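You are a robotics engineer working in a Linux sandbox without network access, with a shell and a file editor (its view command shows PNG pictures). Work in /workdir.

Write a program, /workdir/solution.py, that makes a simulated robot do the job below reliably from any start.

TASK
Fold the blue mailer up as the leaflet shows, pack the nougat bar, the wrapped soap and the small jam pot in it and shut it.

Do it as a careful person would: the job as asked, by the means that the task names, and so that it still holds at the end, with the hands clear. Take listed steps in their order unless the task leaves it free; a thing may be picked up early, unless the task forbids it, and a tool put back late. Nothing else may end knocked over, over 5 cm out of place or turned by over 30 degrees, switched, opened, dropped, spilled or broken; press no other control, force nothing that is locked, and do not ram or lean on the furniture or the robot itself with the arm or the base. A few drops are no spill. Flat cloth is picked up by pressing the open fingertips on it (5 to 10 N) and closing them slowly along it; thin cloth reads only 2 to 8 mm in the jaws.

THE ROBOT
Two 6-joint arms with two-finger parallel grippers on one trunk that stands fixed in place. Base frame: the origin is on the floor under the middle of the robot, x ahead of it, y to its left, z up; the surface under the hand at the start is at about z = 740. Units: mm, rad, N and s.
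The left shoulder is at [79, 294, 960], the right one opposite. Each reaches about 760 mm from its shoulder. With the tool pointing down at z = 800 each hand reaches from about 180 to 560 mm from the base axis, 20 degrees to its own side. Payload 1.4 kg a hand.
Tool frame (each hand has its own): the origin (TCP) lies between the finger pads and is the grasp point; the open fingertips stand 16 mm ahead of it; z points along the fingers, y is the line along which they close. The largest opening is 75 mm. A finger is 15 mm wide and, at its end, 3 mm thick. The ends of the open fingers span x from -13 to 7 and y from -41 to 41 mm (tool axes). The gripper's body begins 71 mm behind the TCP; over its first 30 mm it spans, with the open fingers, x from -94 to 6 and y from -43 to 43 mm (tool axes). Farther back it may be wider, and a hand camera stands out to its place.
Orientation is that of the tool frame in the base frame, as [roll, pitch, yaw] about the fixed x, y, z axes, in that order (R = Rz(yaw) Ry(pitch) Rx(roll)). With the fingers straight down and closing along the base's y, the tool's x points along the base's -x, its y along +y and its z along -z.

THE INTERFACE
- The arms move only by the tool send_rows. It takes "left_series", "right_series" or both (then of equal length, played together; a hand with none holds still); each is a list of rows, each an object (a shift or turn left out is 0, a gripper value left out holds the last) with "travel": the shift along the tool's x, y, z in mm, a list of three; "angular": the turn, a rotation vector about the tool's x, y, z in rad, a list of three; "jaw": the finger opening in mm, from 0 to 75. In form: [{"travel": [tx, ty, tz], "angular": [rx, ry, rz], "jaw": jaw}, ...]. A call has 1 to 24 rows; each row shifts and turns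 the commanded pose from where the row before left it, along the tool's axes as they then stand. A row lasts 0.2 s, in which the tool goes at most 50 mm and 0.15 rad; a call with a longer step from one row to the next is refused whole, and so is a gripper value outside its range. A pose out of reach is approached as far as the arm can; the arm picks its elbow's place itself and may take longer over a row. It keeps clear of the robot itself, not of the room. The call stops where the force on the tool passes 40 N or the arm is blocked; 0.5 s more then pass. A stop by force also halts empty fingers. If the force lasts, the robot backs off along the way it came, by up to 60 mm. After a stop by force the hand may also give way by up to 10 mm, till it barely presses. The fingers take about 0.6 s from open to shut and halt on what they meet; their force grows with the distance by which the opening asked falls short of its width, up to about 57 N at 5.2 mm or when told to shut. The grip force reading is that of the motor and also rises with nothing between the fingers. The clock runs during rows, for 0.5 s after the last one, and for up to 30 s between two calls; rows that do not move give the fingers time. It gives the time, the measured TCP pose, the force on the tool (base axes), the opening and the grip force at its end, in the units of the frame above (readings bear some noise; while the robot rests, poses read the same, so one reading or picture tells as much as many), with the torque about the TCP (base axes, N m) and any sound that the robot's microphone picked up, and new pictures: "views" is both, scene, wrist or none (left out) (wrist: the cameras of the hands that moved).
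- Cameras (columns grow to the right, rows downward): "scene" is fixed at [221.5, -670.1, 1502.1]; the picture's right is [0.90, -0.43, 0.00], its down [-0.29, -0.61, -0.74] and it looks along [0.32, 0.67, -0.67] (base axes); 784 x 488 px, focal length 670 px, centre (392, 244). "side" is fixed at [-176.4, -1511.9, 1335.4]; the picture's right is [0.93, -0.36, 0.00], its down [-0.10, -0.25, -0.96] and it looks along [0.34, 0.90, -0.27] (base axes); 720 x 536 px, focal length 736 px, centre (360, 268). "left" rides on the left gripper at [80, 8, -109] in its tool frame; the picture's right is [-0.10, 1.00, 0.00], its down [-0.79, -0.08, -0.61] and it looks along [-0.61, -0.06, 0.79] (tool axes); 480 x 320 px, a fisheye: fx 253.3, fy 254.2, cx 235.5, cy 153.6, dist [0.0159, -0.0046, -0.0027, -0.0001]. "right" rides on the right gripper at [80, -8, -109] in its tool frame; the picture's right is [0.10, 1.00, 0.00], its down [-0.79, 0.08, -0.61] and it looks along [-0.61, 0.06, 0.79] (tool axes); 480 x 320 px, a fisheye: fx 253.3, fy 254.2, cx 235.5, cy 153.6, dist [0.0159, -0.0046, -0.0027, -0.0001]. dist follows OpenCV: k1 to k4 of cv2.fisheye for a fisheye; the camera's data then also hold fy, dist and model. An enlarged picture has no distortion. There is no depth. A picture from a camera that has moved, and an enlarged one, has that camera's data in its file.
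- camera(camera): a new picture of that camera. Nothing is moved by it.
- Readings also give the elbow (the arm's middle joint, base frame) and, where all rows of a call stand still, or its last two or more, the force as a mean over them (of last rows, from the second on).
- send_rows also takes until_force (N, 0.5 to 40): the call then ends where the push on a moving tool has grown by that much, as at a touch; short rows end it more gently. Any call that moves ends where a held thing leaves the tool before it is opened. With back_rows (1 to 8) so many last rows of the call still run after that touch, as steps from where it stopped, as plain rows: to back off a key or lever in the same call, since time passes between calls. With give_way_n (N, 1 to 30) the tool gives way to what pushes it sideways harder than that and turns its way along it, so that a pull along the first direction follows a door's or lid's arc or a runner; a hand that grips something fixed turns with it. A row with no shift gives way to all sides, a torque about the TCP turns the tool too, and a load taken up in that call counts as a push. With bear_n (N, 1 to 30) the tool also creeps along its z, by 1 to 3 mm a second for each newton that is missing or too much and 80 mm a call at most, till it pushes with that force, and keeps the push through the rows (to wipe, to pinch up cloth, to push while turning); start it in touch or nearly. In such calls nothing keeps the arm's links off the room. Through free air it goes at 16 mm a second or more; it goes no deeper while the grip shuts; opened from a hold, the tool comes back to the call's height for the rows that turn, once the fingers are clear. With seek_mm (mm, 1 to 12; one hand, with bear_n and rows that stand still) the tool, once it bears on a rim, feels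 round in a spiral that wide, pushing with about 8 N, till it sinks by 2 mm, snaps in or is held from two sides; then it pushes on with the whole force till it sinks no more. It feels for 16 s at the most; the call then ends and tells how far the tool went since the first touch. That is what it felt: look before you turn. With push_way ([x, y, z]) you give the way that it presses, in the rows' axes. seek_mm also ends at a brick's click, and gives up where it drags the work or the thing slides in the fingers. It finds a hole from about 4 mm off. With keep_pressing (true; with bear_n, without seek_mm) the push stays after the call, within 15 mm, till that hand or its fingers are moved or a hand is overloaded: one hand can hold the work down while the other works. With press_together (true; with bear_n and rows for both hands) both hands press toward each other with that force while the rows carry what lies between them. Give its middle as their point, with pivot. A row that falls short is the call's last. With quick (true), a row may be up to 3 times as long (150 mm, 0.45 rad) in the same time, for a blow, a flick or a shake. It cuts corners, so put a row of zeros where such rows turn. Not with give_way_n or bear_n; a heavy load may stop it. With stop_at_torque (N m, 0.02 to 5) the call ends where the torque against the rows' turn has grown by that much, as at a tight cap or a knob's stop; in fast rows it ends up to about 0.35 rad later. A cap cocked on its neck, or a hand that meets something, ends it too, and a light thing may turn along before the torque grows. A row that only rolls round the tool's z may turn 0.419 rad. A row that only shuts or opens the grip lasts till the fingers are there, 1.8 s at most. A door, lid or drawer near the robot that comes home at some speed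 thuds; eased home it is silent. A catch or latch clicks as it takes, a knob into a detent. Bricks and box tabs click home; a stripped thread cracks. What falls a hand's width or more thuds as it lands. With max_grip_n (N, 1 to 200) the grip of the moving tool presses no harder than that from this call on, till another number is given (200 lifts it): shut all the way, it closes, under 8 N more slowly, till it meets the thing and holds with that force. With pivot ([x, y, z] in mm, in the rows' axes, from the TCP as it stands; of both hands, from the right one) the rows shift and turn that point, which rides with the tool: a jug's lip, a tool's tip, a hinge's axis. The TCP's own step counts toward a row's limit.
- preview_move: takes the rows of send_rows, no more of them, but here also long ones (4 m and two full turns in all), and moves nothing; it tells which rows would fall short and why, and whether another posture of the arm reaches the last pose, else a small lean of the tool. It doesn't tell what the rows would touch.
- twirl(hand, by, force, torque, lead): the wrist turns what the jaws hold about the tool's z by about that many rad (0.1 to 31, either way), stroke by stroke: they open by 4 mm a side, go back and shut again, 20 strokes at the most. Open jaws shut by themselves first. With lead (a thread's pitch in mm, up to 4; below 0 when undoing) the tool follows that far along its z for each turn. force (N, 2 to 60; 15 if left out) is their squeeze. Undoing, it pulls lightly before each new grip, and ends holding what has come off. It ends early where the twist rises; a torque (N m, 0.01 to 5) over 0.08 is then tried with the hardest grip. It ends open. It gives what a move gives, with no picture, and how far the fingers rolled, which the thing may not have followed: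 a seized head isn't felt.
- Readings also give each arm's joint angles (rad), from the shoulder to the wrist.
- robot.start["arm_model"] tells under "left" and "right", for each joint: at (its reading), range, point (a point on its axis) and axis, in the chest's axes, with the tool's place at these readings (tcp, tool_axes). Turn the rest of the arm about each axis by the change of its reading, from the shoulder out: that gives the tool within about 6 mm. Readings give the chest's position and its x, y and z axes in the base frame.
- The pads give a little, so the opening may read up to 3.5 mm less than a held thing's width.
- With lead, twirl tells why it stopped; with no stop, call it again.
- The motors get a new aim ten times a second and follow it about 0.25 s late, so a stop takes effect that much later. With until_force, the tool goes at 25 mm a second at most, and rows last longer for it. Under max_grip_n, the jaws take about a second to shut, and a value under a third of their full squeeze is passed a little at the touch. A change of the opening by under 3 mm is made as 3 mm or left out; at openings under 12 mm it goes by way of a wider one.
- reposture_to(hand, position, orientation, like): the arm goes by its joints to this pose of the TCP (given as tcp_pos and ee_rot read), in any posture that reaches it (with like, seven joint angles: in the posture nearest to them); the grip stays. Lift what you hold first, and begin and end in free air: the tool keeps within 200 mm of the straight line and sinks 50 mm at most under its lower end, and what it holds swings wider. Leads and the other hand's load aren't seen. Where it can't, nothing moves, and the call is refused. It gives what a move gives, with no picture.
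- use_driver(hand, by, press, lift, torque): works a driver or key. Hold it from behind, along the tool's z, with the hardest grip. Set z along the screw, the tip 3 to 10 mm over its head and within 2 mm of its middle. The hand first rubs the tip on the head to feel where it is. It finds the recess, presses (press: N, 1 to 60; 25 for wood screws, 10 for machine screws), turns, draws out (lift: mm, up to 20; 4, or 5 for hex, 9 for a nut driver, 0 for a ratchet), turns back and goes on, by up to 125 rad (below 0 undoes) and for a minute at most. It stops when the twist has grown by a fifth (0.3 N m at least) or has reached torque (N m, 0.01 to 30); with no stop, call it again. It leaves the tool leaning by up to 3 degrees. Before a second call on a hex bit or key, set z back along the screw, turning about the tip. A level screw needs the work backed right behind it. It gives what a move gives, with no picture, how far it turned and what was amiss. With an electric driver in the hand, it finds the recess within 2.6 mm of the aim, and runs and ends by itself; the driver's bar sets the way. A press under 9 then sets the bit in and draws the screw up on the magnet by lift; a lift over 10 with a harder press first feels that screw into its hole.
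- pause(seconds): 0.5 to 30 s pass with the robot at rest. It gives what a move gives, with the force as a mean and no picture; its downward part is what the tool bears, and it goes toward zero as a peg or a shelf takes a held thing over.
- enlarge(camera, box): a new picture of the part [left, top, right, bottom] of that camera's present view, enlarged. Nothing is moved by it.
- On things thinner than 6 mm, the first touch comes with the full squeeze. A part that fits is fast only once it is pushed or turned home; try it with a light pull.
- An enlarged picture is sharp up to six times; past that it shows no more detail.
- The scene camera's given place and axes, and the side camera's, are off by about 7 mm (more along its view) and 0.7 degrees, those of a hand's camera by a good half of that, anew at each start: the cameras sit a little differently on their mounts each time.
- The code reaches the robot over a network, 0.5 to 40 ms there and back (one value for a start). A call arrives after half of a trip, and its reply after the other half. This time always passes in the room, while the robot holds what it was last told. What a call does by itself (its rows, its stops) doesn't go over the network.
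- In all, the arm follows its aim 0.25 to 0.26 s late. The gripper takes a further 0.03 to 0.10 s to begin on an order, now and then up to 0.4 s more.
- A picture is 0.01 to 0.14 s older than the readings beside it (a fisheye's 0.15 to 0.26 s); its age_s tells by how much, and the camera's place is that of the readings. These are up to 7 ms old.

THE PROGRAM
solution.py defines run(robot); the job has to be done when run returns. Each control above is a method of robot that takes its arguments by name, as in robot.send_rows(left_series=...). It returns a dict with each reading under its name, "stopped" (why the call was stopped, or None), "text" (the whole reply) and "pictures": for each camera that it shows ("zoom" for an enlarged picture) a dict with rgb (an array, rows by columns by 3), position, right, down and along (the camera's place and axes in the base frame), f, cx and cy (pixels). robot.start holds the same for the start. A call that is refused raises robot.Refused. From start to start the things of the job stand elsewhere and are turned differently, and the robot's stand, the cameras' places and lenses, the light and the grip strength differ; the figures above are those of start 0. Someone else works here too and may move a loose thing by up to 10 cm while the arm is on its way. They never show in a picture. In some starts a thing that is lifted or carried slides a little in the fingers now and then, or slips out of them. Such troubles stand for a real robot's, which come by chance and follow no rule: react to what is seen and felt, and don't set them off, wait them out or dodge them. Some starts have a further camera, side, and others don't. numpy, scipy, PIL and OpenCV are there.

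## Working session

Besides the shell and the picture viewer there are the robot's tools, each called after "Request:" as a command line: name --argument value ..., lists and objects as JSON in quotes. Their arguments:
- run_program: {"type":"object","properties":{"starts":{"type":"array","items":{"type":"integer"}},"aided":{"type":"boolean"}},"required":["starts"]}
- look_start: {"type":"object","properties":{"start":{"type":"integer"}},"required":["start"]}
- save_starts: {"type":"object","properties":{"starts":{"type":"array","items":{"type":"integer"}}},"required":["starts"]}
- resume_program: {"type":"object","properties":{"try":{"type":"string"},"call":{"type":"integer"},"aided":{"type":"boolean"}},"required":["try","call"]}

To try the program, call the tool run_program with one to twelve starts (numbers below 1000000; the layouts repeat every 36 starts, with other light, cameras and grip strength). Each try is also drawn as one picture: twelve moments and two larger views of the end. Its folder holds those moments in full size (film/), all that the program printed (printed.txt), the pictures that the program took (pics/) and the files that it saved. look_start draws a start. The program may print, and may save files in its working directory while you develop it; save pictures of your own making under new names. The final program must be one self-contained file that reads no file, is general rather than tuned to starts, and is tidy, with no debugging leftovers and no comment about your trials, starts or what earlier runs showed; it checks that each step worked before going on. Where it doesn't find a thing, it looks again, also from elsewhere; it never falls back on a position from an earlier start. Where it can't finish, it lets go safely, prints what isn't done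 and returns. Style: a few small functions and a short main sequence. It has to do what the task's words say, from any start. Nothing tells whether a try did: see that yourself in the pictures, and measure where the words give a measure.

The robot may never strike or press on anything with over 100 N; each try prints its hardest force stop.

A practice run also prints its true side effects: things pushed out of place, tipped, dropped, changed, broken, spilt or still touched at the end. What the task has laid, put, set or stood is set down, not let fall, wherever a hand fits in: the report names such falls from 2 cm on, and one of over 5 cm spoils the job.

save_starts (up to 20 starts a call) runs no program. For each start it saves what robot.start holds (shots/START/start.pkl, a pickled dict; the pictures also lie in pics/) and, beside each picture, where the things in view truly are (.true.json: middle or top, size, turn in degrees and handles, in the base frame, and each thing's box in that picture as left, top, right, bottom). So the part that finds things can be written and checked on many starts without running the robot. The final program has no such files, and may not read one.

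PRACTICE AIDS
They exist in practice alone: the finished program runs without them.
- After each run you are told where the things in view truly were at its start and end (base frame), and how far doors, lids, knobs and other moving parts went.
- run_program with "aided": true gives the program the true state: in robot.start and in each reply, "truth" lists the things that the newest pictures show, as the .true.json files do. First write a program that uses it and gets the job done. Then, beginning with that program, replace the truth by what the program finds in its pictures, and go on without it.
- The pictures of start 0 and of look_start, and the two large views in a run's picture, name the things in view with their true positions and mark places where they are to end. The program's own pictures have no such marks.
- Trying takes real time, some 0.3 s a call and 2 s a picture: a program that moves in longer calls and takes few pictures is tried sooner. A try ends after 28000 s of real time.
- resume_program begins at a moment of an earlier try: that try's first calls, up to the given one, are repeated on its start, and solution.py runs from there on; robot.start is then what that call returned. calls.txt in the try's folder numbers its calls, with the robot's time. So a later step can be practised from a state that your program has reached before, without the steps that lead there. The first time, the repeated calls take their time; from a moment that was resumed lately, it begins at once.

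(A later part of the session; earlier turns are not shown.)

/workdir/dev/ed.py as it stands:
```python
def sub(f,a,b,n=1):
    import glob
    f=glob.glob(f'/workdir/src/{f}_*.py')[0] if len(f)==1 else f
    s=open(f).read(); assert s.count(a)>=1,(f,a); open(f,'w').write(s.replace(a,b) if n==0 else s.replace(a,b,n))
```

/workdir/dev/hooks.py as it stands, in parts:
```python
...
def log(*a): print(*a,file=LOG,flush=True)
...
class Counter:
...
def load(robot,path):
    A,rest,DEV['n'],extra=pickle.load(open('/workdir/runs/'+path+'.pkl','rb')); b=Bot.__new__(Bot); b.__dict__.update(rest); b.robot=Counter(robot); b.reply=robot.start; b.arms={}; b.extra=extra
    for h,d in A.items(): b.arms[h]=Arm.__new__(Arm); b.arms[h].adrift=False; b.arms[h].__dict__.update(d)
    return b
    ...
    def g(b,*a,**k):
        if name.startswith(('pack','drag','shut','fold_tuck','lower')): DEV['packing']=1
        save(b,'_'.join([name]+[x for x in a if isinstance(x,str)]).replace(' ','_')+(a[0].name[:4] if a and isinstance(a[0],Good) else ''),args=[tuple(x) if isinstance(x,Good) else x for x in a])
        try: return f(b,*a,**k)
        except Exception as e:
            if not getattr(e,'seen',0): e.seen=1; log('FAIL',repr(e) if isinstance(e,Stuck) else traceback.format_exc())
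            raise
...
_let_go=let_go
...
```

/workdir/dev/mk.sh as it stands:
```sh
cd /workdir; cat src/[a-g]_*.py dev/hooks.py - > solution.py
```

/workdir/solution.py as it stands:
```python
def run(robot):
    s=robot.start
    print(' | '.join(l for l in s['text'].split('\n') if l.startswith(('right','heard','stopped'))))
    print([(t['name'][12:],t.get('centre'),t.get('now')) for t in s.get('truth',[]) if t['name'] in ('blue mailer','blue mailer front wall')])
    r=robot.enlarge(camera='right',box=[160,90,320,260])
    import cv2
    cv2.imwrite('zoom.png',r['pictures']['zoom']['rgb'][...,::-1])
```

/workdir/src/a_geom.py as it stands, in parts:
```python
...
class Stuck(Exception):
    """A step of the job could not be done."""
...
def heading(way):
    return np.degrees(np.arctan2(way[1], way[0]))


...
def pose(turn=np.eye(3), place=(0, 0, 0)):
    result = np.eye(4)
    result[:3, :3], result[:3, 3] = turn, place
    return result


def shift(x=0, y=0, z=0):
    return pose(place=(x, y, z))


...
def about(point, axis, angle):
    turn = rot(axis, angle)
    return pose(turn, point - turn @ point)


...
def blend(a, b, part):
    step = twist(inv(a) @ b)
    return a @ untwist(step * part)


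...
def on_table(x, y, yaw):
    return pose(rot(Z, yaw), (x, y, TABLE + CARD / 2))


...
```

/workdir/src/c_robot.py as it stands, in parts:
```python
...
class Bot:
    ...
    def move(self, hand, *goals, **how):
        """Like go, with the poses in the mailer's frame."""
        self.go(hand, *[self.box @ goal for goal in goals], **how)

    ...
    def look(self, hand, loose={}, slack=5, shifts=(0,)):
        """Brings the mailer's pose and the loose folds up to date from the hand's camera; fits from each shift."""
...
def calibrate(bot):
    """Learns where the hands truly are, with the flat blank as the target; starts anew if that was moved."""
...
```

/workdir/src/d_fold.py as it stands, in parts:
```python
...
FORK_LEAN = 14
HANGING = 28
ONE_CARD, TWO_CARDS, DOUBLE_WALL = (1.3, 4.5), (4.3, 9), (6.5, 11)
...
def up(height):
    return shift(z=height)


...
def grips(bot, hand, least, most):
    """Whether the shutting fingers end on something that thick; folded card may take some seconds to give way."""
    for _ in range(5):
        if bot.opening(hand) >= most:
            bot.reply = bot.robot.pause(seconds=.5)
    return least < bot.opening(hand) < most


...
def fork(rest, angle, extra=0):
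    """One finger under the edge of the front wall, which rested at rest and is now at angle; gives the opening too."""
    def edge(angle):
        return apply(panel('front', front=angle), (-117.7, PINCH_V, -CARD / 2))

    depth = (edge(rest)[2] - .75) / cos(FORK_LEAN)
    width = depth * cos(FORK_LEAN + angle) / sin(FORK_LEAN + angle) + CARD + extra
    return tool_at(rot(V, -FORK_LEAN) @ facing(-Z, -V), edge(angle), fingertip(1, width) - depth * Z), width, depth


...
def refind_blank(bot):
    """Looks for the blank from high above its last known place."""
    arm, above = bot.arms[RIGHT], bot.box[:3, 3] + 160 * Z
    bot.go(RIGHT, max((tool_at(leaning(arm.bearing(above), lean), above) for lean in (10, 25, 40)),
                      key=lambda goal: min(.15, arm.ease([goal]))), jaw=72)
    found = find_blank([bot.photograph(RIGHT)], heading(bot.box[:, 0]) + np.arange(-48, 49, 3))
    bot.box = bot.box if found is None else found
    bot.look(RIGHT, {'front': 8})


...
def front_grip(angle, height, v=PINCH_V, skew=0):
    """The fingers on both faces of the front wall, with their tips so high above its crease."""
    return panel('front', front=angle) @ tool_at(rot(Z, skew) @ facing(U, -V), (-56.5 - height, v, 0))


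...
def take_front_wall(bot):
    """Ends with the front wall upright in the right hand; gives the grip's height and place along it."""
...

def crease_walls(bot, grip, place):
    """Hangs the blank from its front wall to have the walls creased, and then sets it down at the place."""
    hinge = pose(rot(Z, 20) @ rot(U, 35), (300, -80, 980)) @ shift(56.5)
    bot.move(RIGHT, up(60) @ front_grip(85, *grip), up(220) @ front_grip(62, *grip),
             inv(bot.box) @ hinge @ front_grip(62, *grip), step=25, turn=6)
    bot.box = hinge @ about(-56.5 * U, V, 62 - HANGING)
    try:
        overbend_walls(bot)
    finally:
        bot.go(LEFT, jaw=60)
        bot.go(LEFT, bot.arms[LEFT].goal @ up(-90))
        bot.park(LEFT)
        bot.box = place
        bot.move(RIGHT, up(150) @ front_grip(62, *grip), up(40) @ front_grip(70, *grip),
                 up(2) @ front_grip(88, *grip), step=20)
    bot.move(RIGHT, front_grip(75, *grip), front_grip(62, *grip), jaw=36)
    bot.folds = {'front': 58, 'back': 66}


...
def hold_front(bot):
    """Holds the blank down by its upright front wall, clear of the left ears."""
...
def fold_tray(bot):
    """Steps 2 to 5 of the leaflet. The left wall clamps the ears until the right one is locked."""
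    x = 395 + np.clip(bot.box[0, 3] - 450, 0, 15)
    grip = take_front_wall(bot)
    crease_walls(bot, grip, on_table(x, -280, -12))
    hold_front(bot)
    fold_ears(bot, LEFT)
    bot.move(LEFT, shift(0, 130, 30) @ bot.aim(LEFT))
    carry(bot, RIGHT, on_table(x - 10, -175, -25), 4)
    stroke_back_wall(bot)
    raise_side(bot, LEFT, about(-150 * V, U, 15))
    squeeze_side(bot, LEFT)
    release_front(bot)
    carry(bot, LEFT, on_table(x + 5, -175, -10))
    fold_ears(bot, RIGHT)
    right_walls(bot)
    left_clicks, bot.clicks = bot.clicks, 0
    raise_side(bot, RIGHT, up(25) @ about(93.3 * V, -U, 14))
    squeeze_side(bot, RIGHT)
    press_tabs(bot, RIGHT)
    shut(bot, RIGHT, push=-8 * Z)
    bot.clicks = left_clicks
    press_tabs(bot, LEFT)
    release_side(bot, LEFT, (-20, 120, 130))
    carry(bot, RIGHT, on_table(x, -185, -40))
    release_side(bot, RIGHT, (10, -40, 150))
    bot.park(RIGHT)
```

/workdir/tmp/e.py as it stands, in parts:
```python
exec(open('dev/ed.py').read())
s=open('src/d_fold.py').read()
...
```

```bash
cd /workdir && cat > tmp/e1.py <<'E'
exec(open('dev/ed.py').read())
sub('d','''    depth = (edge(rest)[2] - .75) / cos(FORK_LEAN)
''','''    depth = min(28, (edge(rest)[2] - .75) / cos(FORK_LEAN))
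''')
sub('d','''def crease_walls(bot, grip, place):
    """Hangs the blank from its front wall to have the walls creased, and then sets it down at the place."""
    hinge = pose(rot(Z, 20) @ rot(U, 35), (300, -80, 980)) @ shift(56.5)
    bot.move(RIGHT, up(60) @ front_grip(85, *grip), up(220) @ front_grip(62, *grip),
             inv(bot.box) @ hinge @ front_grip(62, *grip), step=25, turn=6)
    bot.box = hinge @ about(-56.5 * U, V, 62 - HANGING)
    try:
''','''def hang_blank(bot):
    """Hangs the blank from its front wall in the right hand, anew if it slips out; gives the grip."""
    hinge = pose(rot(Z, 20) @ rot(U, 35), (300, -80, 980)) @ shift(56.5)
    for _ in range(3):
        grip = take_front_wall(bot)
        bot.move(RIGHT, up(60) @ front_grip(85, *grip), up(220) @ front_grip(62, *grip),
                 inv(bot.box) @ hinge @ front_grip(62, *grip), step=25, turn=6)
        if grips(bot, RIGHT, *ONE_CARD):
            bot.box = hinge @ about(-56.5 * U, V, 62 - HANGING)
            return grip
        bot.box, bot.folds['front'] = blend(bot.box, on_table(*hinge[:2, 3], heading(hinge[:, 0])), .5), 42
        refind_blank(bot)
    raise Stuck('the blank keeps slipping out of the fingers')


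def crease_walls(bot, grip, place):
    """Has the walls of the hanging blank creased, and then sets it down at the place."""
    try:
''')
sub('d','''    grip = take_front_wall(bot)
    crease_walls(bot, grip, on_table(x, -280, -12))
''','''    crease_walls(bot, hang_blank(bot), on_table(x, -280, -12))
''')
E
cat dev/ed.py; python3 tmp/e1.py; diff old/src132/d_fold.py src/d_fold.py | head -60
grep -h "pinch_front to" runs/1[0-2]*/log.txt | head -12 | cut -c1-120; grep -h -B1 "pinch_front to" runs/{08,09,1}*/log.txt | grep "LOOK.*hover" | grep -o "f=[0-9.]*" | sort | uniq | tr '\n' ' '
```

```text
def sub(f,a,b,n=1):
    import glob
    f=glob.glob(f'/workdir/src/{f}_*.py')[0] if len(f)==1 else f
    s=open(f).read(); assert s.count(a)>=1,(f,a); open(f,'w').write(s.replace(a,b) if n==0 else s.replace(a,b,n))
44c44
<     depth = (edge(rest)[2] - .75) / cos(FORK_LEAN)
---
>     depth = min(28, (edge(rest)[2] - .75) / cos(FORK_LEAN))
182,183c182,183
< def crease_walls(bot, grip, place):
<     """Hangs the blank from its front wall to have the walls creased, and then sets it down at the place."""
---
> def hang_blank(bot):
>     """Hangs the blank from its front wall in the right hand, anew if it slips out; gives the grip."""
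185,187c185,198
<     bot.move(RIGHT, up(60) @ front_grip(85, *grip), up(220) @ front_grip(62, *grip),
<              inv(bot.box) @ hinge @ front_grip(62, *grip), step=25, turn=6)
<     bot.box = hinge @ about(-56.5 * U, V, 62 - HANGING)
---
>     for _ in range(3):
>         grip = take_front_wall(bot)
>         bot.move(RIGHT, up(60) @ front_grip(85, *grip), up(220) @ front_grip(62, *grip),
>                  inv(bot.box) @ hinge @ front_grip(62, *grip), step=25, turn=6)
>         if grips(bot, RIGHT, *ONE_CARD):
>             bot.box = hinge @ about(-56.5 * U, V, 62 - HANGING)
>             return grip
>         bot.box, bot.folds['front'] = blend(bot.box, on_table(*hinge[:2, 3], heading(hinge[:, 0])), .5), 42
>         refind_blank(bot)
>     raise Stuck('the blank keeps slipping out of the fingers')
> 
> 
> def crease_walls(bot, grip, place):
>     """Has the walls of the hanging blank creased, and then sets it down at the place."""
438,439c449
<     grip = take_front_wall(bot)
<     crease_walls(bot, grip, on_table(x, -280, -12))
---
>     crease_walls(bot, hang_blank(bot), on_table(x, -280, -12))
101 r 130 pinch_front to -100,-25,6 e -0,-0,1 F 0,-0,3 w 37.7 g0 | fw=18 [450,-291,1] y-24 t0
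102 r 130 pinch_front to -95,-25,5 e -0,-0,0 F -2,-1,2 w 37.7 g0 | fw=18 [450,-291,1] y-24 t0
106 r 137 pinch_front to -58,-25,46 e -1,-1,-2 F -5,-2,1 w 3.2 g13 | fw=83 [451,-291,2] y-24 t1
95 r 122 pinch_front to -96,-25,7 e 0,-1,-0 F -0,-0,2 w 40.7 g0 | fw=23 [436,-317,1] y-38 t0
96 r 123 pinch_front to -91,-25,5 e -1,-1,-0 F -1,-1,2 w 40.7 g0 | fw=23 [436,-317,1] y-38 t0
100 r 130 pinch_front to -58,-25,42 e -0,1,-2 F -5,-4,4 w 3.7 g9 | fw=82 [441,-319,2] y-40 t1
98 r 129 pinch_front to -98,-25,6 e 2,-1,1 F 0,1,2 w 38.8 g0 | fw=18 [407,-192,1] y31 t0
99 r 130 pinch_front to -93,-25,5 e 0,-1,-0 F -2,-0,1 w 38.8 g0 | fw=18 [407,-192,1] y31 t0
103 r 136 pinch_front to -58,-25,45 e 1,0,-1 F -4,0,2 w 2.8 g24 | fw=85 [409,-191,2] y31 t1
89 r 113 pinch_front to -96,-25,7 e 0,2,0 F -1,-2,2 w 39.9 g0 | fw=22 [456,-181,1] y-5 t0
90 r 114 pinch_front to -91,-25,5 e -0,1,0 F -2,-1,1 w 39.9 g0 | fw=22 [456,-181,1] y-5 t0
94 r 120 pinch_front to -58,-25,42 e -2,-0,-2 F -5,-2,3 w 3.6 g8 | fw=82 [459,-182,3] y-6 t2
f=17.2 f=17.3 f=17.5 f=17.6 f=18.3 f=18.7 f=18.8 f=18.9 f=19.0 f=19.1 f=19.2 f=19.3 f=19.4 f=19.8 f=19.9 f=20.1 f=20.2 f=20.3 f=20.4 f=20.5 f=20.7 f=20.8 f=20.9 f=21.0 f=21.1 f=21.3 f=21.4 f=21.5 f=21.6 f=21.7 f=21.8 f=22.1 f=22.2 f=22.5 f=22.6 f=22.7 f=23.0 f=23.3 f=23.7 f=25.0 f=26.2 f=34.0 f=35.1 
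```

```bash
cd /workdir && cat > tmp/t2.py <<'E'
_go2=Bot.go
def go2(s,h,*g,**k):
    if sys._getframe(2).f_code.co_name=='hang_blank' and not DEV.get('dropped'):
        DEV['dropped']=1
        mode=int(abs(s.robot.start['left_tcp_pos'][0])*10)%3 if FORCE is None else FORCE
        log('STAGED DROP mode',mode)
        pts=[g[0],blend(g[0],g[1],.7)] if mode==0 else [g[0],g[1],blend(g[1],g[2],.3)] if mode==1 else [g[0],g[1],blend(g[1],g[2],.9)]
        _go2(s,h,*pts,**k); _go2(s,h,jaw=20); _go2(s,h,g[2],jaw=0,**k); return
    _go2(s,h,*g,**k)
Bot.go=go2
FORCE=None
def run(robot):
    b=Bot(Counter(robot))
    try:
        calibrate(b); x=395+np.clip(b.box[0,3]-450,0,15)
        crease_walls(b,hang_blank(b),on_table(x,-280,-12)); hold_front(b); print('held')
    except Stuck as e: print(e)
    except Exception: log(traceback.format_exc()); print('crash')
    _let_go(b)
E
sh dev/mk.sh < tmp/t2.py; python3 -c "import ast;ast.parse(open('solution.py').read())"
```

```text
(no output)
```

Request:
run_program --starts '[429,420,419,423]' --aided true

```text
start 429: the program ran to its end; ended at 213 s after 164 calls; force stops 0; side effects: gift mailer left front ear is still touched; picture: runs/135_start429/film.png
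truly, at the start (base frame, mm): blue mailer middle [352.0, -233.0, 741.0], turned -112.0 degrees; nougat bar middle [465.0, 32.0, 748.0], turned 20.0 degrees; blue mailer inside top [356.0, -235.0, 743.0], turned -112.0 degrees; wrapped soap middle [586.0, 8.0, 750.0], turned 45.0 degrees; small jam pot middle [321.0, 22.0, 755.0], turned 31.0 degrees; blue mailer front wall middle [272.0, -201.0, 741.0], turned to 0.0 degrees (shut 90.0, open 0.0); blue mailer right front ear middle [230.0, -308.0, 741.0], turned to -0.0 degrees (shut 90.0, open 0.0); blue mailer right outer wall middle [307.0, -348.0, 741.0], turned to -0.0 degrees (shut 90.0, open 0.0); blue mailer right wall top middle [294.0, -380.0, 741.0], turned to 0.0 degrees (shut 90.0, open 0.0); blue mailer back wall middle [433.0, -265.0, 741.0], turned to -0.0 degrees (shut 90.0, open 0.0); blue mailer right back ear middle [390.0, -371.0, 741.0], turned to 0.0 degrees (shut 90.0, open 0.0); blue mailer left front ear middle [315.0, -95.0, 741.0], turned to -0.0 degrees (shut 90.0, open 0.0); blue mailer right inner wall middle [282.0, -411.0, 741.0], turned to 0.0 degrees (shut 90.0, open 0.0); blue mailer left outer wall middle [398.0, -118.0, 741.0], turned to -0.0 degrees (shut 90.0, open 0.0); blue mailer left back ear middle [475.0, -158.0, 741.0], turned to 0.0 degrees (shut 90.0, open 0.0); blue mailer left wall top middle [411.0, -86.0, 741.0], turned to 0.0 degrees (shut 90.0, open 0.0)
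truly, at the end (base frame, mm): blue mailer middle [300.0, -313.0, 773.0], turned -51.0 degrees; nougat bar middle [499.0, -92.0, 748.0], turned 49.0 degrees; blue mailer inside top [303.0, -310.0, 775.0], turned -51.0 degrees; wrapped soap middle [587.0, 8.0, 750.0], turned 46.0 degrees; small jam pot middle [312.0, -324.0, 755.0], turned 57.0 degrees; blue mailer right front ear middle [306.0, -444.0, 823.0], turned to -0.0 degrees (shut 90.0, open 0.0); blue mailer front wall middle [236.0, -357.0, 797.0], turned to 40.8 degrees (shut 90.0, open 0.0); blue mailer right outer wall middle [376.0, -407.0, 801.0], turned to -1.1 degrees (shut 90.0, open 0.0); blue mailer right wall top middle [396.0, -433.0, 808.0], turned to 0.6 degrees (shut 90.0, open 0.0); blue mailer right inner wall middle [417.0, -458.0, 816.0], turned to 0.7 degrees (shut 90.0, open 0.0); blue mailer right back ear middle [437.0, -347.0, 795.0], turned to 0.4 degrees (shut 90.0, open 0.0); blue mailer back wall middle [369.0, -259.0, 768.0], turned to 0.0 degrees (shut 90.0, open 0.0); blue mailer left front ear middle [166.0, -270.0, 770.0], turned to 0.2 degrees (shut 90.0, open 0.0); blue mailer left outer wall middle [224.0, -218.0, 749.0], turned to 7.9 degrees (shut 90.0, open 0.0); blue mailer right lid wing middle [499.0, -284.0, 793.0], turned to 1.1 degrees (shut 90.0, open 0.0); blue mailer left wall top middle [203.0, -191.0, 746.0], turned to 1.3 degrees (shut 90.0, open 0.0)
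truly, parts that move: blue mailer front wall turns from 90 (shut) to 0 (open) degrees: 0 at the start, 0 to 83 on the way, 40.8 at the end; blue mailer right front ear turns from 90 (shut) to 0 (open) degrees: -0 at the start, -0 to -0 on the way, -0 at the end; blue mailer right outer wall turns from 90 (shut) to 0 (open) degrees: -0 at the start, -1.1 to 1.5 on the way, -1.1 at the end; blue mailer right wall top turns from 90 (shut) to 0 (open) degrees: 0 at the start, 0 to 1.7 on the way, 0.6 at the end; blue mailer back wall turns from 90 (shut) to 0 (open) degrees: -0 at the start, -1.4 to 7.8 on the way, 0 at the end; blue mailer right back ear turns from 90 (shut) to 0 (open) degrees: 0 at the start, 0 to 0.5 on the way, 0.4 at the end; blue mailer left front ear turns from 90 (shut) to 0 (open) degrees: -0 at the start, -0.4 to 1.3 on the way, 0.2 at the end; blue mailer right inner wall turns from 90 (shut) to 0 (open) degrees: 0 at the start, 0 to 1.8 on the way, 0.7 at the end
the front wall could not be reached

start 420: the program ran to its end; ended at 240 s after 151 calls; force stops 0; side effects: none; picture: runs/135_start420/film.png
truly, at the start (base frame, mm): blue mailer middle [468.0, -321.0, 741.0], turned -71.0 degrees; nougat bar middle [713.0, 8.0, 748.0], turned 112.0 degrees; blue mailer inside top [472.0, -320.0, 743.0], turned -71.0 degrees; wrapped soap middle [512.0, 6.0, 750.0], turned 34.0 degrees; small jam pot middle [486.0, 124.0, 755.0], turned 117.0 degrees; blue mailer left front ear middle [350.0, -240.0, 741.0], turned to -0.0 degrees (shut 90.0, open 0.0); blue mailer left outer wall middle [428.0, -204.0, 741.0], turned to -0.0 degrees (shut 90.0, open 0.0); blue mailer left wall top middle [417.0, -172.0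, 741.0], turned to 0.0 degrees (shut 90.0, open 0.0); blue mailer front wall middle [386.0, -349.0, 741.0], turned to 0.0 degrees (shut 90.0, open 0.0); blue mailer left inner wall middle [407.0, -140.0, 741.0], turned to 0.0 degrees (shut 90.0, open 0.0); blue mailer left back ear middle [512.0, -185.0, 741.0], turned to 0.0 degrees (shut 90.0, open 0.0); blue mailer back wall middle [551.0, -293.0, 741.0], turned to -0.0 degrees (shut 90.0, open 0.0); blue mailer right front ear middle [423.0, -458.0, 741.0], turned to -0.0 degrees (shut 90.0, open 0.0); blue mailer right outer wall middle [508.0, -439.0, 741.0], turned to -0.0 degrees (shut 90.0, open 0.0); blue mailer left lid wing middle [599.0, -167.0, 741.0], turned to 0.0 degrees (shut 90.0, open 0.0); blue mailer right wall top middle [518.0, -471.0, 741.0], turned to 0.0 degrees (shut 90.0, open 0.0)
truly, at the end (base frame, mm): blue mailer middle [423.0, -284.0, 741.0], turned -101.0 degrees; nougat bar middle [713.0, 8.0, 748.0], turned 112.0 degrees; blue mailer inside top [427.0, -285.0, 743.0], turned -101.0 degrees; wrapped soap middle [512.0, 6.0, 750.0], turned 34.0 degrees; small jam pot middle [486.0, 124.0, 755.0], turned 117.0 degrees; blue mailer right front ear middle [329.0, -382.0, 765.0], turned to -1.3 degrees (shut 90.0, open 0.0); blue mailer right lid wing middle [494.0, -405.0, 852.0], turned to 1.2 degrees (shut 90.0, open 0.0); blue mailer front wall middle [351.0, -270.0, 766.0], turned to 54.4 degrees (shut 90.0, open 0.0); blue mailer right outer wall middle [399.0, -406.0, 742.0], turned to 0.2 degrees (shut 90.0, open 0.0); blue mailer right wall top middle [393.0, -439.0, 742.0], turned to 0.6 degrees (shut 90.0, open 0.0); blue mailer right inner wall middle [386.0, -472.0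, 743.0], turned to 0.7 degrees (shut 90.0, open 0.0); blue mailer right back ear middle [466.0, -410.0, 769.0], turned to -1.3 degrees (shut 90.0, open 0.0); blue mailer tuck flap middle [540.0, -307.0, 929.0], turned to 1.0 degrees (shut 90.0, open 0.0); blue mailer lid middle [515.0, -302.0, 851.0], turned to 0.0 degrees (shut 90.0, open 0.0); blue mailer back wall middle [488.0, -297.0, 771.0], turned to 71.4 degrees (shut 90.0, open 0.0); blue mailer left front ear middle [373.0, -157.0, 765.0], turned to -1.4 degrees (shut 90.0, open 0.0)
truly, parts that move: blue mailer left front ear turns from 90 (shut) to 0 (open) degrees: -0 at the start, -2.1 to -0 on the way, -1.4 at the end; blue mailer left outer wall turns from 90 (shut) to 0 (open) degrees: -0 at the start, -2.8 to 2.3 on the way, 0.5 at the end; blue mailer left wall top turns from 90 (shut) to 0 (open) degrees: 0 at the start, 0 to 0.8 on the way, 0.7 at the end; blue mailer front wall turns from 90 (shut) to 0 (open) degrees: 0 at the start, 0 to 137.1 on the way, 54.4 at the end; blue mailer left inner wall turns from 90 (shut) to 0 (open) degrees: 0 at the start, 0 to 0.9 on the way, 0.8 at the end; blue mailer left back ear turns from 90 (shut) to 0 (open) degrees: 0 at the start, -2.9 to 4.4 on the way, 0.9 at the end; blue mailer back wall turns from 90 (shut) to 0 (open) degrees: -0 at the start, -2.6 to 72.9 on the way, 71.4 at the end; blue mailer right front ear turns from 90 (shut) to 0 (open) degrees: -0 at the start, -2.2 to -0 on the way, -1.3 at the end
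held

start 419: the program ran to its end; ended at 215 s after 176 calls; force stops 0; side effects: none; picture: runs/135_start419/film.png
truly, at the start (base frame, mm): blue mailer middle [476.0, -27.0, 741.0], turned -123.0 degrees; nougat bar middle [618.0, 273.0, 748.0], turned -73.0 degrees; blue mailer inside top [479.0, -30.0, 743.0], turned -123.0 degrees; wrapped soap middle [621.0, 179.0, 750.0], turned 69.0 degrees; small jam pot middle [426.0, 239.0, 755.0], turned 30.0 degrees; blue mailer right front ear middle [342.0, -78.0, 741.0], turned to -0.0 degrees (shut 90.0, open 0.0); blue mailer right wall top middle [391.0, -160.0, 741.0], turned to 0.0 degrees (shut 90.0, open 0.0); blue mailer right outer wall middle [409.0, -132.0, 741.0], turned to -0.0 degrees (shut 90.0, open 0.0); blue mailer right inner wall middle [373.0, -188.0, 741.0], turned to 0.0 degrees (shut 90.0, open 0.0); blue mailer front wall middle [403.0, 19.0, 741.0], turned to 0.0 degrees (shut 90.0, open 0.0); blue mailer left front ear middle [465.0, 116.0, 741.0], turned to -0.0 degrees (shut 90.0, open 0.0); blue mailer right back ear middle [486.0, -170.0, 741.0], turned to 0.0 degrees (shut 90.0, open 0.0); blue mailer back wall middle [549.0, -74.0, 741.0], turned to -0.0 degrees (shut 90.0, open 0.0); blue mailer left outer wall middle [542.0, 77.0, 741.0], turned to 0.0 degrees (shut 90.0, open 0.0); blue mailer left wall top middle [561.0, 106.0, 741.0], turned to 0.0 degrees (shut 90.0, open 0.0); blue mailer left inner wall middle [579.0, 134.0, 741.0], turned to 0.0 degrees (shut 90.0, open 0.0)
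truly, at the end (base frame, mm): blue mailer middle [249.0, -37.0, 45.0], turned -102.0 degrees; nougat bar middle [618.0, 273.0, 748.0], turned -73.0 degrees; blue mailer inside top [253.0, -38.0, 46.0], turned -102.0 degrees; wrapped soap middle [621.0, 179.0, 750.0], turned 69.0 degrees; small jam pot middle [426.0, 239.0, 755.0], turned 30.0 degrees
truly, parts that move: blue mailer right front ear turns from 90 (shut) to 0 (open) degrees: -0 at the start, -0.1 to -0 on the way, -0.1 at the end; blue mailer right wall top turns from 90 (shut) to 0 (open) degrees: 0 at the start, -0.1 to 0.1 on the way, 0.1 at the end; blue mailer right outer wall turns from 90 (shut) to 0 (open) degrees: -0 at the start, -0 to 0.5 on the way, 0.5 at the end; blue mailer right inner wall turns from 90 (shut) to 0 (open) degrees: 0 at the start, 0 to 0.2 on the way, 0.2 at the end; blue mailer front wall turns from 90 (shut) to 0 (open) degrees: 0 at the start, 0 to 83.8 on the way, 26.7 at the end; blue mailer left front ear turns from 90 (shut) to 0 (open) degrees: -0 at the start, -0 to -0 on the way, 0 at the end; blue mailer right back ear turns from 90 (shut) to 0 (open) degrees: 0 at the start, 0 to 1.1 on the way, 1.1 at the end; blue mailer back wall turns from 90 (shut) to 0 (open) degrees: -0 at the start, -1 to 1.3 on the way, -1 at the end
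the front wall could not be reached

start 423: the program ran to its end; ended at 241 s after 151 calls; force stops 0; side effects: none; picture: runs/135_start423/film.png
truly, at the start (base frame, mm): blue mailer middle [424.0, -146.0, 741.0], turned -40.0 degrees; nougat bar middle [572.0, 187.0, 748.0], turned 148.0 degrees; blue mailer inside top [426.0, -143.0, 743.0], turned -40.0 degrees; wrapped soap middle [340.0, 123.0, 750.0], turned 9.0 degrees; small jam pot middle [447.0, 122.0, 755.0], turned -174.0 degrees; blue mailer front wall middle [368.0, -212.0, 741.0], turned to 0.0 degrees (shut 90.0, open 0.0); blue mailer left front ear middle [281.0, -137.0, 741.0], turned to -0.0 degrees (shut 90.0, open 0.0); blue mailer left outer wall middle [329.0, -66.0, 741.0], turned to -0.0 degrees (shut 90.0, open 0.0); blue mailer left wall top middle [303.0, -44.0, 741.0], turned to 0.0 degrees (shut 90.0, open 0.0); blue mailer right front ear middle [456.0, -285.0, 741.0], turned to -0.0 degrees (shut 90.0, open 0.0); blue mailer back wall middle [480.0, -79.0, 741.0], turned to -0.0 degrees (shut 90.0, open 0.0); blue mailer left lid wing middle [455.0, 54.0, 741.0], turned to 0.0 degrees (shut 90.0, open 0.0); blue mailer left inner wall middle [278.0, -23.0, 741.0], turned to 0.0 degrees (shut 90.0, open 0.0); blue mailer right outer wall middle [518.0, -226.0, 741.0], turned to -0.0 degrees (shut 90.0, open 0.0); blue mailer left back ear middle [391.0, -6.0, 741.0], turned to 0.0 degrees (shut 90.0, open 0.0); blue mailer right wall top middle [544.0, -248.0, 741.0], turned to 0.0 degrees (shut 90.0, open 0.0)
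truly, at the end (base frame, mm): blue mailer middle [401.0, -281.0, 742.0], turned -100.0 degrees; nougat bar middle [572.0, 187.0, 748.0], turned 148.0 degrees; blue mailer inside top [405.0, -282.0, 743.0], turned -100.0 degrees; wrapped soap middle [340.0, 123.0, 750.0], turned 9.0 degrees; small jam pot middle [447.0, 122.0, 755.0], turned -174.0 degrees; blue mailer right front ear middle [310.0, -382.0, 766.0], turned to -1.3 degrees (shut 90.0, open 0.0); blue mailer right lid wing middle [476.0, -401.0, 852.0], turned to 0.4 degrees (shut 90.0, open 0.0); blue mailer front wall middle [330.0, -269.0, 767.0], turned to 58.1 degrees (shut 90.0, open 0.0); blue mailer right outer wall middle [379.0, -403.0, 741.0], turned to -0.0 degrees (shut 90.0, open 0.0); blue mailer right wall top middle [373.0, -437.0, 742.0], turned to 0.2 degrees (shut 90.0, open 0.0); blue mailer right inner wall middle [367.0, -470.0, 742.0], turned to 0.4 degrees (shut 90.0, open 0.0); blue mailer right back ear middle [447.0, -406.0, 769.0], turned to -1.3 degrees (shut 90.0, open 0.0); blue mailer tuck flap middle [521.0, -303.0, 928.0], turned to 0.5 degrees (shut 90.0, open 0.0); blue mailer lid middle [495.0, -298.0, 851.0], turned to 0.1 degrees (shut 90.0, open 0.0); blue mailer back wall middle [467.0, -293.0, 770.0], turned to 70.7 degrees (shut 90.0, open 0.0); blue mailer left front ear middle [350.0, -156.0, 766.0], turned to -1.3 degrees (shut 90.0, open 0.0)
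truly, parts that move: blue mailer front wall turns from 90 (shut) to 0 (open) degrees: 0 at the start, 0 to 137.3 on the way, 58.1 at the end; blue mailer left front ear turns from 90 (shut) to 0 (open) degrees: -0 at the start, -2 to -0 on the way, -1.3 at the end; blue mailer left outer wall turns from 90 (shut) to 0 (open) degrees: -0 at the start, -4.1 to 1.9 on the way, 0.6 at the end; blue mailer left wall top turns from 90 (shut) to 0 (open) degrees: 0 at the start, 0 to 0 on the way, -0 at the end; blue mailer right front ear turns from 90 (shut) to 0 (open) degrees: -0 at the start, -2.1 to -0 on the way, -1.3 at the end; blue mailer back wall turns from 90 (shut) to 0 (open) degrees: -0 at the start, -1.8 to 72.1 on the way, 70.7 at the end; blue mailer left lid wing turns from 90 (shut) to 0 (open) degrees: 0 at the start, -0.1 to 0 on the way, 0 at the end; blue mailer left inner wall turns from 90 (shut) to 0 (open) degrees: 0 at the start, 0 to 0.1 on the way, 0.1 at the end
held
```

```bash
cd /workdir; for s in 429 419 420 423; do echo == $s; sed -n '/STAGED/,$p' runs/135_start$s/log.txt | cut -c1-165 | head -$([ $s = 429 -o $s = 419 ] && echo 26 || echo 16); done
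```

```text
== 429
STAGED DROP mode 2
97 r 125 go2 to -97,63,253 e -2,-2,-2 F -1,0,-0 w 2.9 g13 | fw=27 [331,-69,207] y15 t48
   TEXT 98 heard: thud
98 r 126 go2 to -97,63,253 e -1,-2,-1 F 0,1,0 w 19.8 g0 | fw=35 [289,-61,56] y28 t17
99 r 128 go2 to -100,73,252 e 0,-1,1 F -2,-0,0 w 0.0 g39 | fw=35 [289,-61,56] y28 t17
100 r 130 go2 to 0,0,160 e 1,1,0 F -5,-2,-1 w 72.2 g0 | fw=35 [289,-61,56] y28 t17
  LOOK 5 r refind_blank n=19/252 d [0. 0. 0. 0. 0. 0.] box 295,95,-49.3 f=42.0(35.3) | 289,-61,56] y28 t17
SAVED take_front_wall at call 104
105 r 137 go2 to -0,30,6 e 2,1,6 F -1,3,9 w 56.2 g0 | llw=4 low=20 lwt=9 liw=8 bw=4 l=11 fw=35 [318,-32,68] y40 t27
106 r 138 go2 to -0,30,1 e 5,-0,5 F -2,-1,22 w 56.2 g0 | lbe=15 llw=14 low=22 lwt=9 liw=8 l=18 fw=35 [318,-28,73] y41 t30
   MOVED 107 nougat bar [465.0, 32.0, 748.0] [479.0, -33.0, 748.0]
   MOVED 107 small jam pot [321.0, 22.0, 755.0] [338.0, -111.0, 755.0]
107 r 143 go2 to -0,30,1 e -33,22,4 F -10,-2,23 w 54.7 g0 | lbe=28 llw=24 low=18 lwt=5 l=15 liw=4 fw=35 [323,-153,71] y33 t33
   MOVED 108 nougat bar [479.0, -33.0, 748.0] [486.0, -67.0, 748.0]
   MOVED 108 small jam pot [338.0, -111.0, 755.0] [326.0, -157.0, 755.0]
108 r 145 go2 to -0,30,51 e -2,0,-1 F 1,-0,-3 w 56.2 g0 | lbe=11 llw=10 low=5 l=5 fw=36 [314,-213,31] y33 t3
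109 r 146 go2 to 0,0,160 e 2,2,-1 F 2,-1,-2 w 72.2 g0 | lbe=11 low=5 llw=10 l=5 fw=36 [314,-213,31] y33 t3
  LOOK 6 r refind_blank n=19/190 d [0. 0. 0. 0. 0. 0.] box 450,-100,-104.3 f=42.0(36.2) | 314,-213,31] y33 t3
114 r 151 go2 to 0,-125,6 e 1,2,8 F -0,-0,12 w 56.0 g0 | lbe=17 low=11 llw=19 l=14 fw=36 [316,-202,64] y36 t27
115 r 152 go2 to 0,-125,1 e 4,1,7 F -1,-3,28 w 55.8 g0 | lbe=23 low=14 llw=22 l=14 fw=36 [315,-200,67] y37 t30
   MOVED 116 small jam pot [326.0, -157.0, 755.0] [332.0, -184.0, 755.0]
116 r 155 go2 to -0,-125,1 e -60,24,7 F -16,-2,29 w 54.9 g0 | lbe=27 low=19 lwt=4 llw=23 bw=8 liw=4 l=13 fw=36 [323,-223,71] y41 t34
   MOVED 117 nougat bar [486.0, -67.0, 748.0] [498.0, -92.0, 748.0]
   MOVED 117 small jam pot [332.0, -184.0, 755.0] [321.0, -284.0, 755.0]
117 r 157 go2 to -0,-125,51 e -1,-0,-0 F 1,-1,-0 w 56.2 g0 | low=7 lbe=11 llw=10 fw=42 l=6 [307,-285,35] y31 t7
118 r 158 go2 to 0,-0,160 e 1,1,-2 F 3,-6,-2 w 72.2 g0 | l=6 llw=10 lbe=11 low=7 fw=42 [307,-285,35] y31 t7
== 419
STAGED DROP mode 2
115 r 150 go2 to -94,-118,249 e -2,-4,-3 F 1,3,2 w 2.9 g16 | fw=27 [361,-51,201] y13 t48
   TEXT 116 heard: thud
116 r 151 go2 to -94,-118,249 e -1,-2,-1 F 1,2,1 w 19.8 g0 |  [218,-42,-142] y13 t53
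   TEXT 117 heard: thud, thud
117 r 152 go2 to -96,-129,249 e -0,-0,1 F 1,2,1 w 0.0 g45 |  [249,-37,-696] y-12 t10
118 r 155 go2 to -0,-0,160 e -1,0,1 F -5,-5,-2 w 72.4 g0 |  [249,-37,-696] y-12 t10
  LOOK 7 r refind_blank n=0/231 d [ 0. -0. -0.  0.  0.  0.] box 400,-64,-5.7 f=42.0(?) | 249,-37,-696] y-12 t10
SAVED take_front_wall at call 122
123 r 160 go2 to -83,-25,45 e -1,-0,1 F 1,2,1 w 72.4 g0 |  [249,-37,-696] y-12 t10
  LOOK 8 r hover_at_front n=2/175 d [ 0. -0. -0.  0.  0.  0.] box 400,-64,-5.7 f=42.0(?) | 249,-37,-696] y-12 t10
126 r 163 go2 to -0,-0,160 e -2,-0,1 F 7,5,0 w 72.4 g0 |  [249,-37,-696] y-12 t10
  LOOK 9 r refind_blank n=0/232 d [ 0. -0. -0.  0.  0.  0.] box 400,-64,-5.7 f=42.0(?) | 249,-37,-696] y-12 t10
131 r 168 go2 to -83,-25,45 e -2,-0,0 F 1,1,2 w 72.4 g0 |  [249,-37,-696] y-12 t10
  LOOK 10 r hover_at_front n=2/175 d [ 0. -0. -0.  0.  0.  0.] box 400,-64,-5.7 f=42.0(?) | 249,-37,-696] y-12 t10
134 r 172 go2 to -0,-0,160 e -1,-1,1 F -5,-4,-2 w 72.4 g0 |  [249,-37,-696] y-12 t10
  LOOK 11 r refind_blank n=0/231 d [ 0. -0. -0.  0.  0.  0.] box 400,-64,-5.7 f=42.0(?) | 249,-37,-696] y-12 t10
139 r 176 go2 to -83,-25,45 e -1,-1,0 F 1,1,0 w 72.4 g0 |  [249,-37,-696] y-12 t10
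  LOOK 12 r hover_at_front n=2/176 d [ 0. -0. -0.  0.  0.  0.] box 400,-64,-5.7 f=42.0(?) | 249,-37,-696] y-12 t10
142 r 180 go2 to -0,-0,160 e -1,-1,0 F 5,3,0 w 72.4 g0 |  [249,-37,-696] y-12 t10
  LOOK 13 r refind_blank n=0/232 d [ 0. -0. -0.  0.  0.  0.] box 400,-64,-5.7 f=42.0(?) | 249,-37,-696] y-12 t10
147 r 185 go2 to -83,-25,45 e -1,-1,1 F 1,2,1 w 72.4 g0 |  [249,-37,-696] y-12 t10
  LOOK 14 r hover_at_front n=2/177 d [ 0. -0. -0.  0.  0.  0.] box 400,-64,-5.7 f=42.0(?) | 249,-37,-696] y-12 t10
150 r 188 go2 to -0,-0,160 e -1,-0,1 F -6,-5,-1 w 72.4 g0 |  [249,-37,-696] y-12 t10
  LOOK 15 r refind_blank n=0/231 d [ 0. -0. -0.  0.  0.  0.] box 400,-64,-5.7 f=42.0(?) | 249,-37,-696] y-12 t10
155 r 193 go2 to -83,-25,45 e -1,-1,1 F 1,0,2 w 72.4 g0 |  [249,-37,-696] y-12 t10
== 420
STAGED DROP mode 1
106 r 137 go2 to -85,53,255 e -1,1,0 F -1,-1,-1 w 2.9 g16 | fw=27 [410,-243,193] y14 t37
   TEXT 107 heard: thud
107 r 138 go2 to -85,53,255 e -1,1,2 F 1,0,2 w 19.8 g0 | fw=34 [379,-249,1] y19 t0
108 r 140 go2 to -107,231,254 e -1,-0,0 F 2,-0,3 w 0.0 g41 | fw=34 [379,-249,1] y19 t0
109 r 143 go2 to -0,0,160 e 1,1,2 F -7,-0,-2 w 72.0 g0 | fw=34 [379,-249,1] y19 t0
  LOOK 6 r refind_blank n=189/207 d [ 0. -0. -1. -0. -0.  0.] box 375,-251,18.8 f=42.0(33.7) | 379,-249,1] y19 t0
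SAVED take_front_wall at call 113
114 r 149 go2 to -83,-25,45 e -0,1,2 F 2,-0,1 w 72.0 g0 | fw=34 [379,-249,1] y19 t0
  LOOK 7 r hover_at_front n=102/164 d [-0.  0. -0.  1. -1. -0.] box 376,-251,18.7 f=32.2(33.7) | 379,-249,1] y19 t0
117 r 152 go2 to -91,-25,10 e -1,1,2 F 3,-2,-3 w 37.0 g0 | fw=34 [379,-249,1] y19 t0
118 r 153 go2 to -86,-25,8 e -1,1,1 F -2,-1,2 w 37.0 g0 | fw=34 [379,-249,1] y19 t0
119 r 155 go2 to -88,-25,10 e 10,1,4 F 3,2,6 w 14.4 g5 | fw=54 [378,-249,1] y19 t0
120 r 157 go2 to -84,-25,18 e 5,1,1 F 0,1,3 w 2.7 g13 | fw=73 [364,-253,0] y20 t0
121 r 159 go2 to -65,-25,32 e -6,3,-4 F -2,-0,0 w 2.1 g54 | fw=73 [370,-250,6] y18 t4
122 r 160 go2 to -58,-25,35 e 0,1,-1 F -4,-0,2 w 2.1 g54 | fw=82 bw=4 [379,-249,8] y19 t6
== 423
STAGED DROP mode 0
106 r 138 go2 to -71,-25,209 e -2,2,-1 F -2,1,-3 w 3.0 g7 | fw=37 [401,-195,142] y33 t33
107 r 139 go2 to -71,-25,209 e -2,2,-1 F 2,0,1 w 20.0 g0 | fw=36 [411,-188,0] y33 t0
108 r 141 go2 to -63,120,254 e -1,-1,1 F 0,-2,0 w 0.0 g45 | fw=36 [411,-188,0] y33 t0
109 r 144 go2 to -0,-0,160 e -2,1,-0 F -6,0,-1 w 72.2 g0 | fw=36 [411,-188,0] y33 t0
  LOOK 6 r refind_blank n=212/233 d [ 0.  0.  2. -1.  1.  0.] box 414,-190,32.8 f=42.0(36.2) | 411,-188,0] y33 t0
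SAVED take_front_wall at call 113
114 r 150 go2 to -83,-25,45 e -0,1,-0 F -2,0,-1 w 72.2 g0 | fw=36 [411,-188,0] y33 t0
  LOOK 7 r hover_at_front n=94/166 d [-0. -0. -0. -1. -1.  0.] box 414,-191,32.7 f=37.1(36.2) | 411,-188,0] y33 t0
117 r 153 go2 to -90,-25,14 e 1,-0,0 F -1,0,3 w 33.2 g0 | fw=35 [412,-188,1] y33 t0
118 r 154 go2 to -85,-25,12 e 0,0,-0 F -2,0,1 w 33.2 g0 | fw=35 [412,-188,1] y33 t0
119 r 156 go2 to -86,-25,14 e 4,1,0 F -1,0,11 w 17.8 g8 | fw=47 [412,-188,1] y33 t0
120 r 157 go2 to -82,-25,21 e 8,1,1 F -1,-0,5 w 3.0 g12 | fw=71 [405,-192,0] y33 t0
121 r 159 go2 to -65,-25,32 e -7,3,-4 F -3,0,1 w 2.8 g10 | fw=74 [403,-192,3] y33 t2
122 r 160 go2 to -58,-25,35 e -2,1,-1 F -3,0,2 w 2.8 g11 | fw=82 bw=4 [411,-189,5] y33 t4
  LOOK 8 r pinch_front n=76/118 d [ 0.  1. -0.  0.  1. -0.] box 413,-190,32.6 f=87.0(81.6) | 411,-189,5] y33 t4
```

View /workdir/runs/135_start419/film.png

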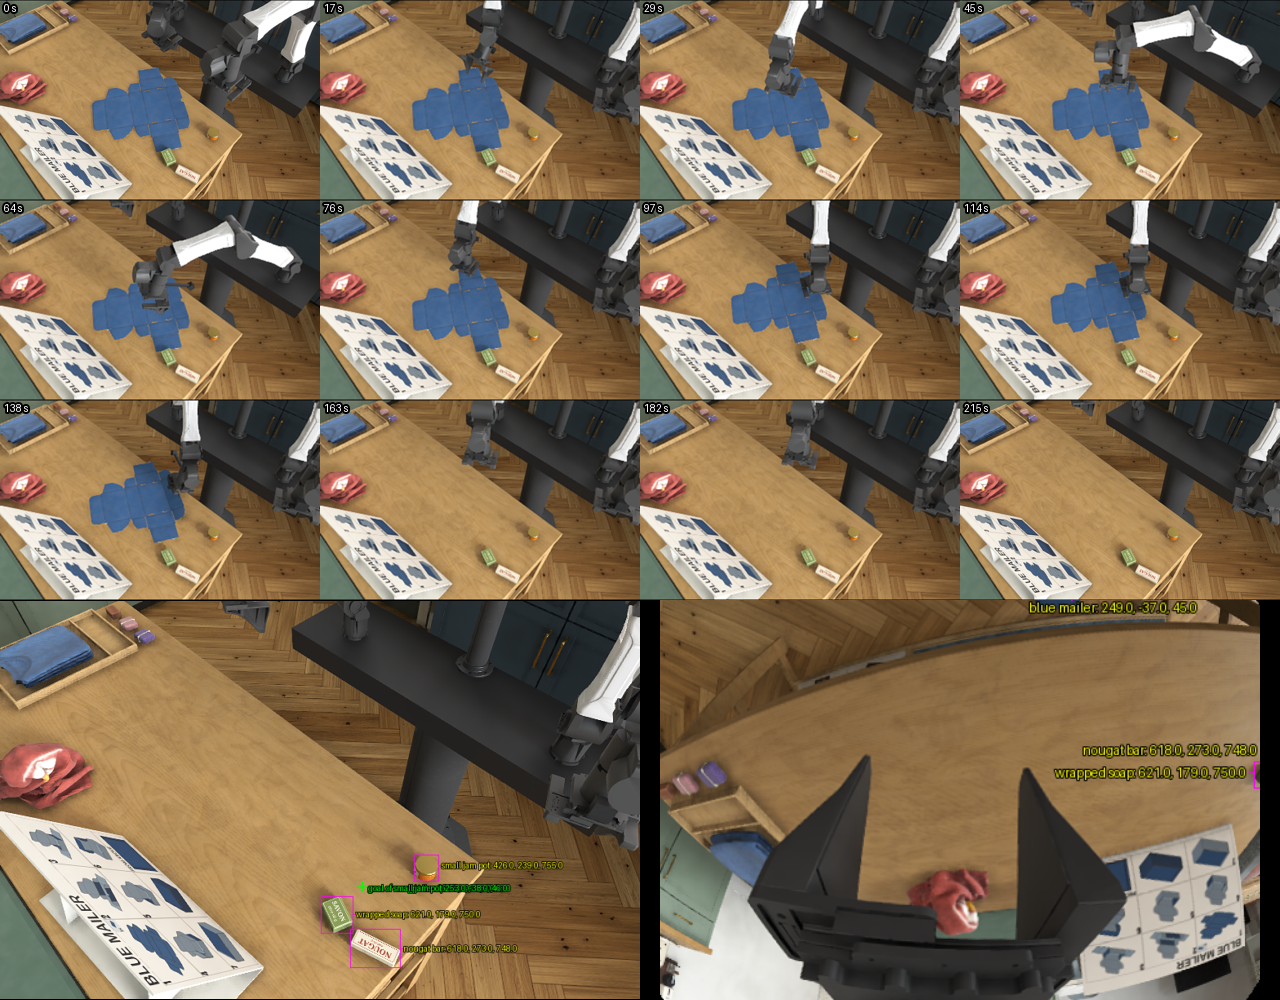

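```bash
cd /workdir && cat > tmp/e2.py <<'E'
exec(open('dev/ed.py').read())
sub('d','''    """Looks for the blank from high above its last known place."""''','''    """Looks for the blank from high above its last known place; tells whether it is seen lying on the table."""''')
sub('d','''    bot.box = bot.box if found is None else found
    bot.look(RIGHT, {'front': 8})
''','''    bot.box = bot.box if found is None else found
    return bot.look(RIGHT, {'front': 8})
''')
sub('d','''.5), 42
        refind_blank(bot)
    raise Stuck('the blank keeps slipping out of the fingers')''','''.5), 38
        if not any(refind_blank(bot) for _ in range(3)):
            break
    raise Stuck('the blank slipped out of the fingers')''')
E
python3 tmp/e2.py && sed -n '/^def hang_blank/,/^def crease_walls/p' src/d_fold.py
cat > tmp/t3.py <<'E'
def run(robot):
    b=load(robot,'135_start429/take_front_wall')
    print([refind_blank(b) for _ in range(2)])
E
sh dev/mk.sh < tmp/t3.py
```

```text
def hang_blank(bot):
    """Hangs the blank from its front wall in the right hand, anew if it slips out; gives the grip."""
    hinge = pose(rot(Z, 20) @ rot(U, 35), (300, -80, 980)) @ shift(56.5)
    for _ in range(3):
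        grip = take_front_wall(bot)
        bot.move(RIGHT, up(60) @ front_grip(85, *grip), up(220) @ front_grip(62, *grip),
                 inv(bot.box) @ hinge @ front_grip(62, *grip), step=25, turn=6)
        if grips(bot, RIGHT, *ONE_CARD):
            bot.box = hinge @ about(-56.5 * U, V, 62 - HANGING)
            return grip
        bot.box, bot.folds['front'] = blend(bot.box, on_table(*hinge[:2, 3], heading(hinge[:, 0])), .5), 38
        if not any(refind_blank(bot) for _ in range(3)):
            break
    raise Stuck('the blank slipped out of the fingers')


def crease_walls(bot, grip, place):
```

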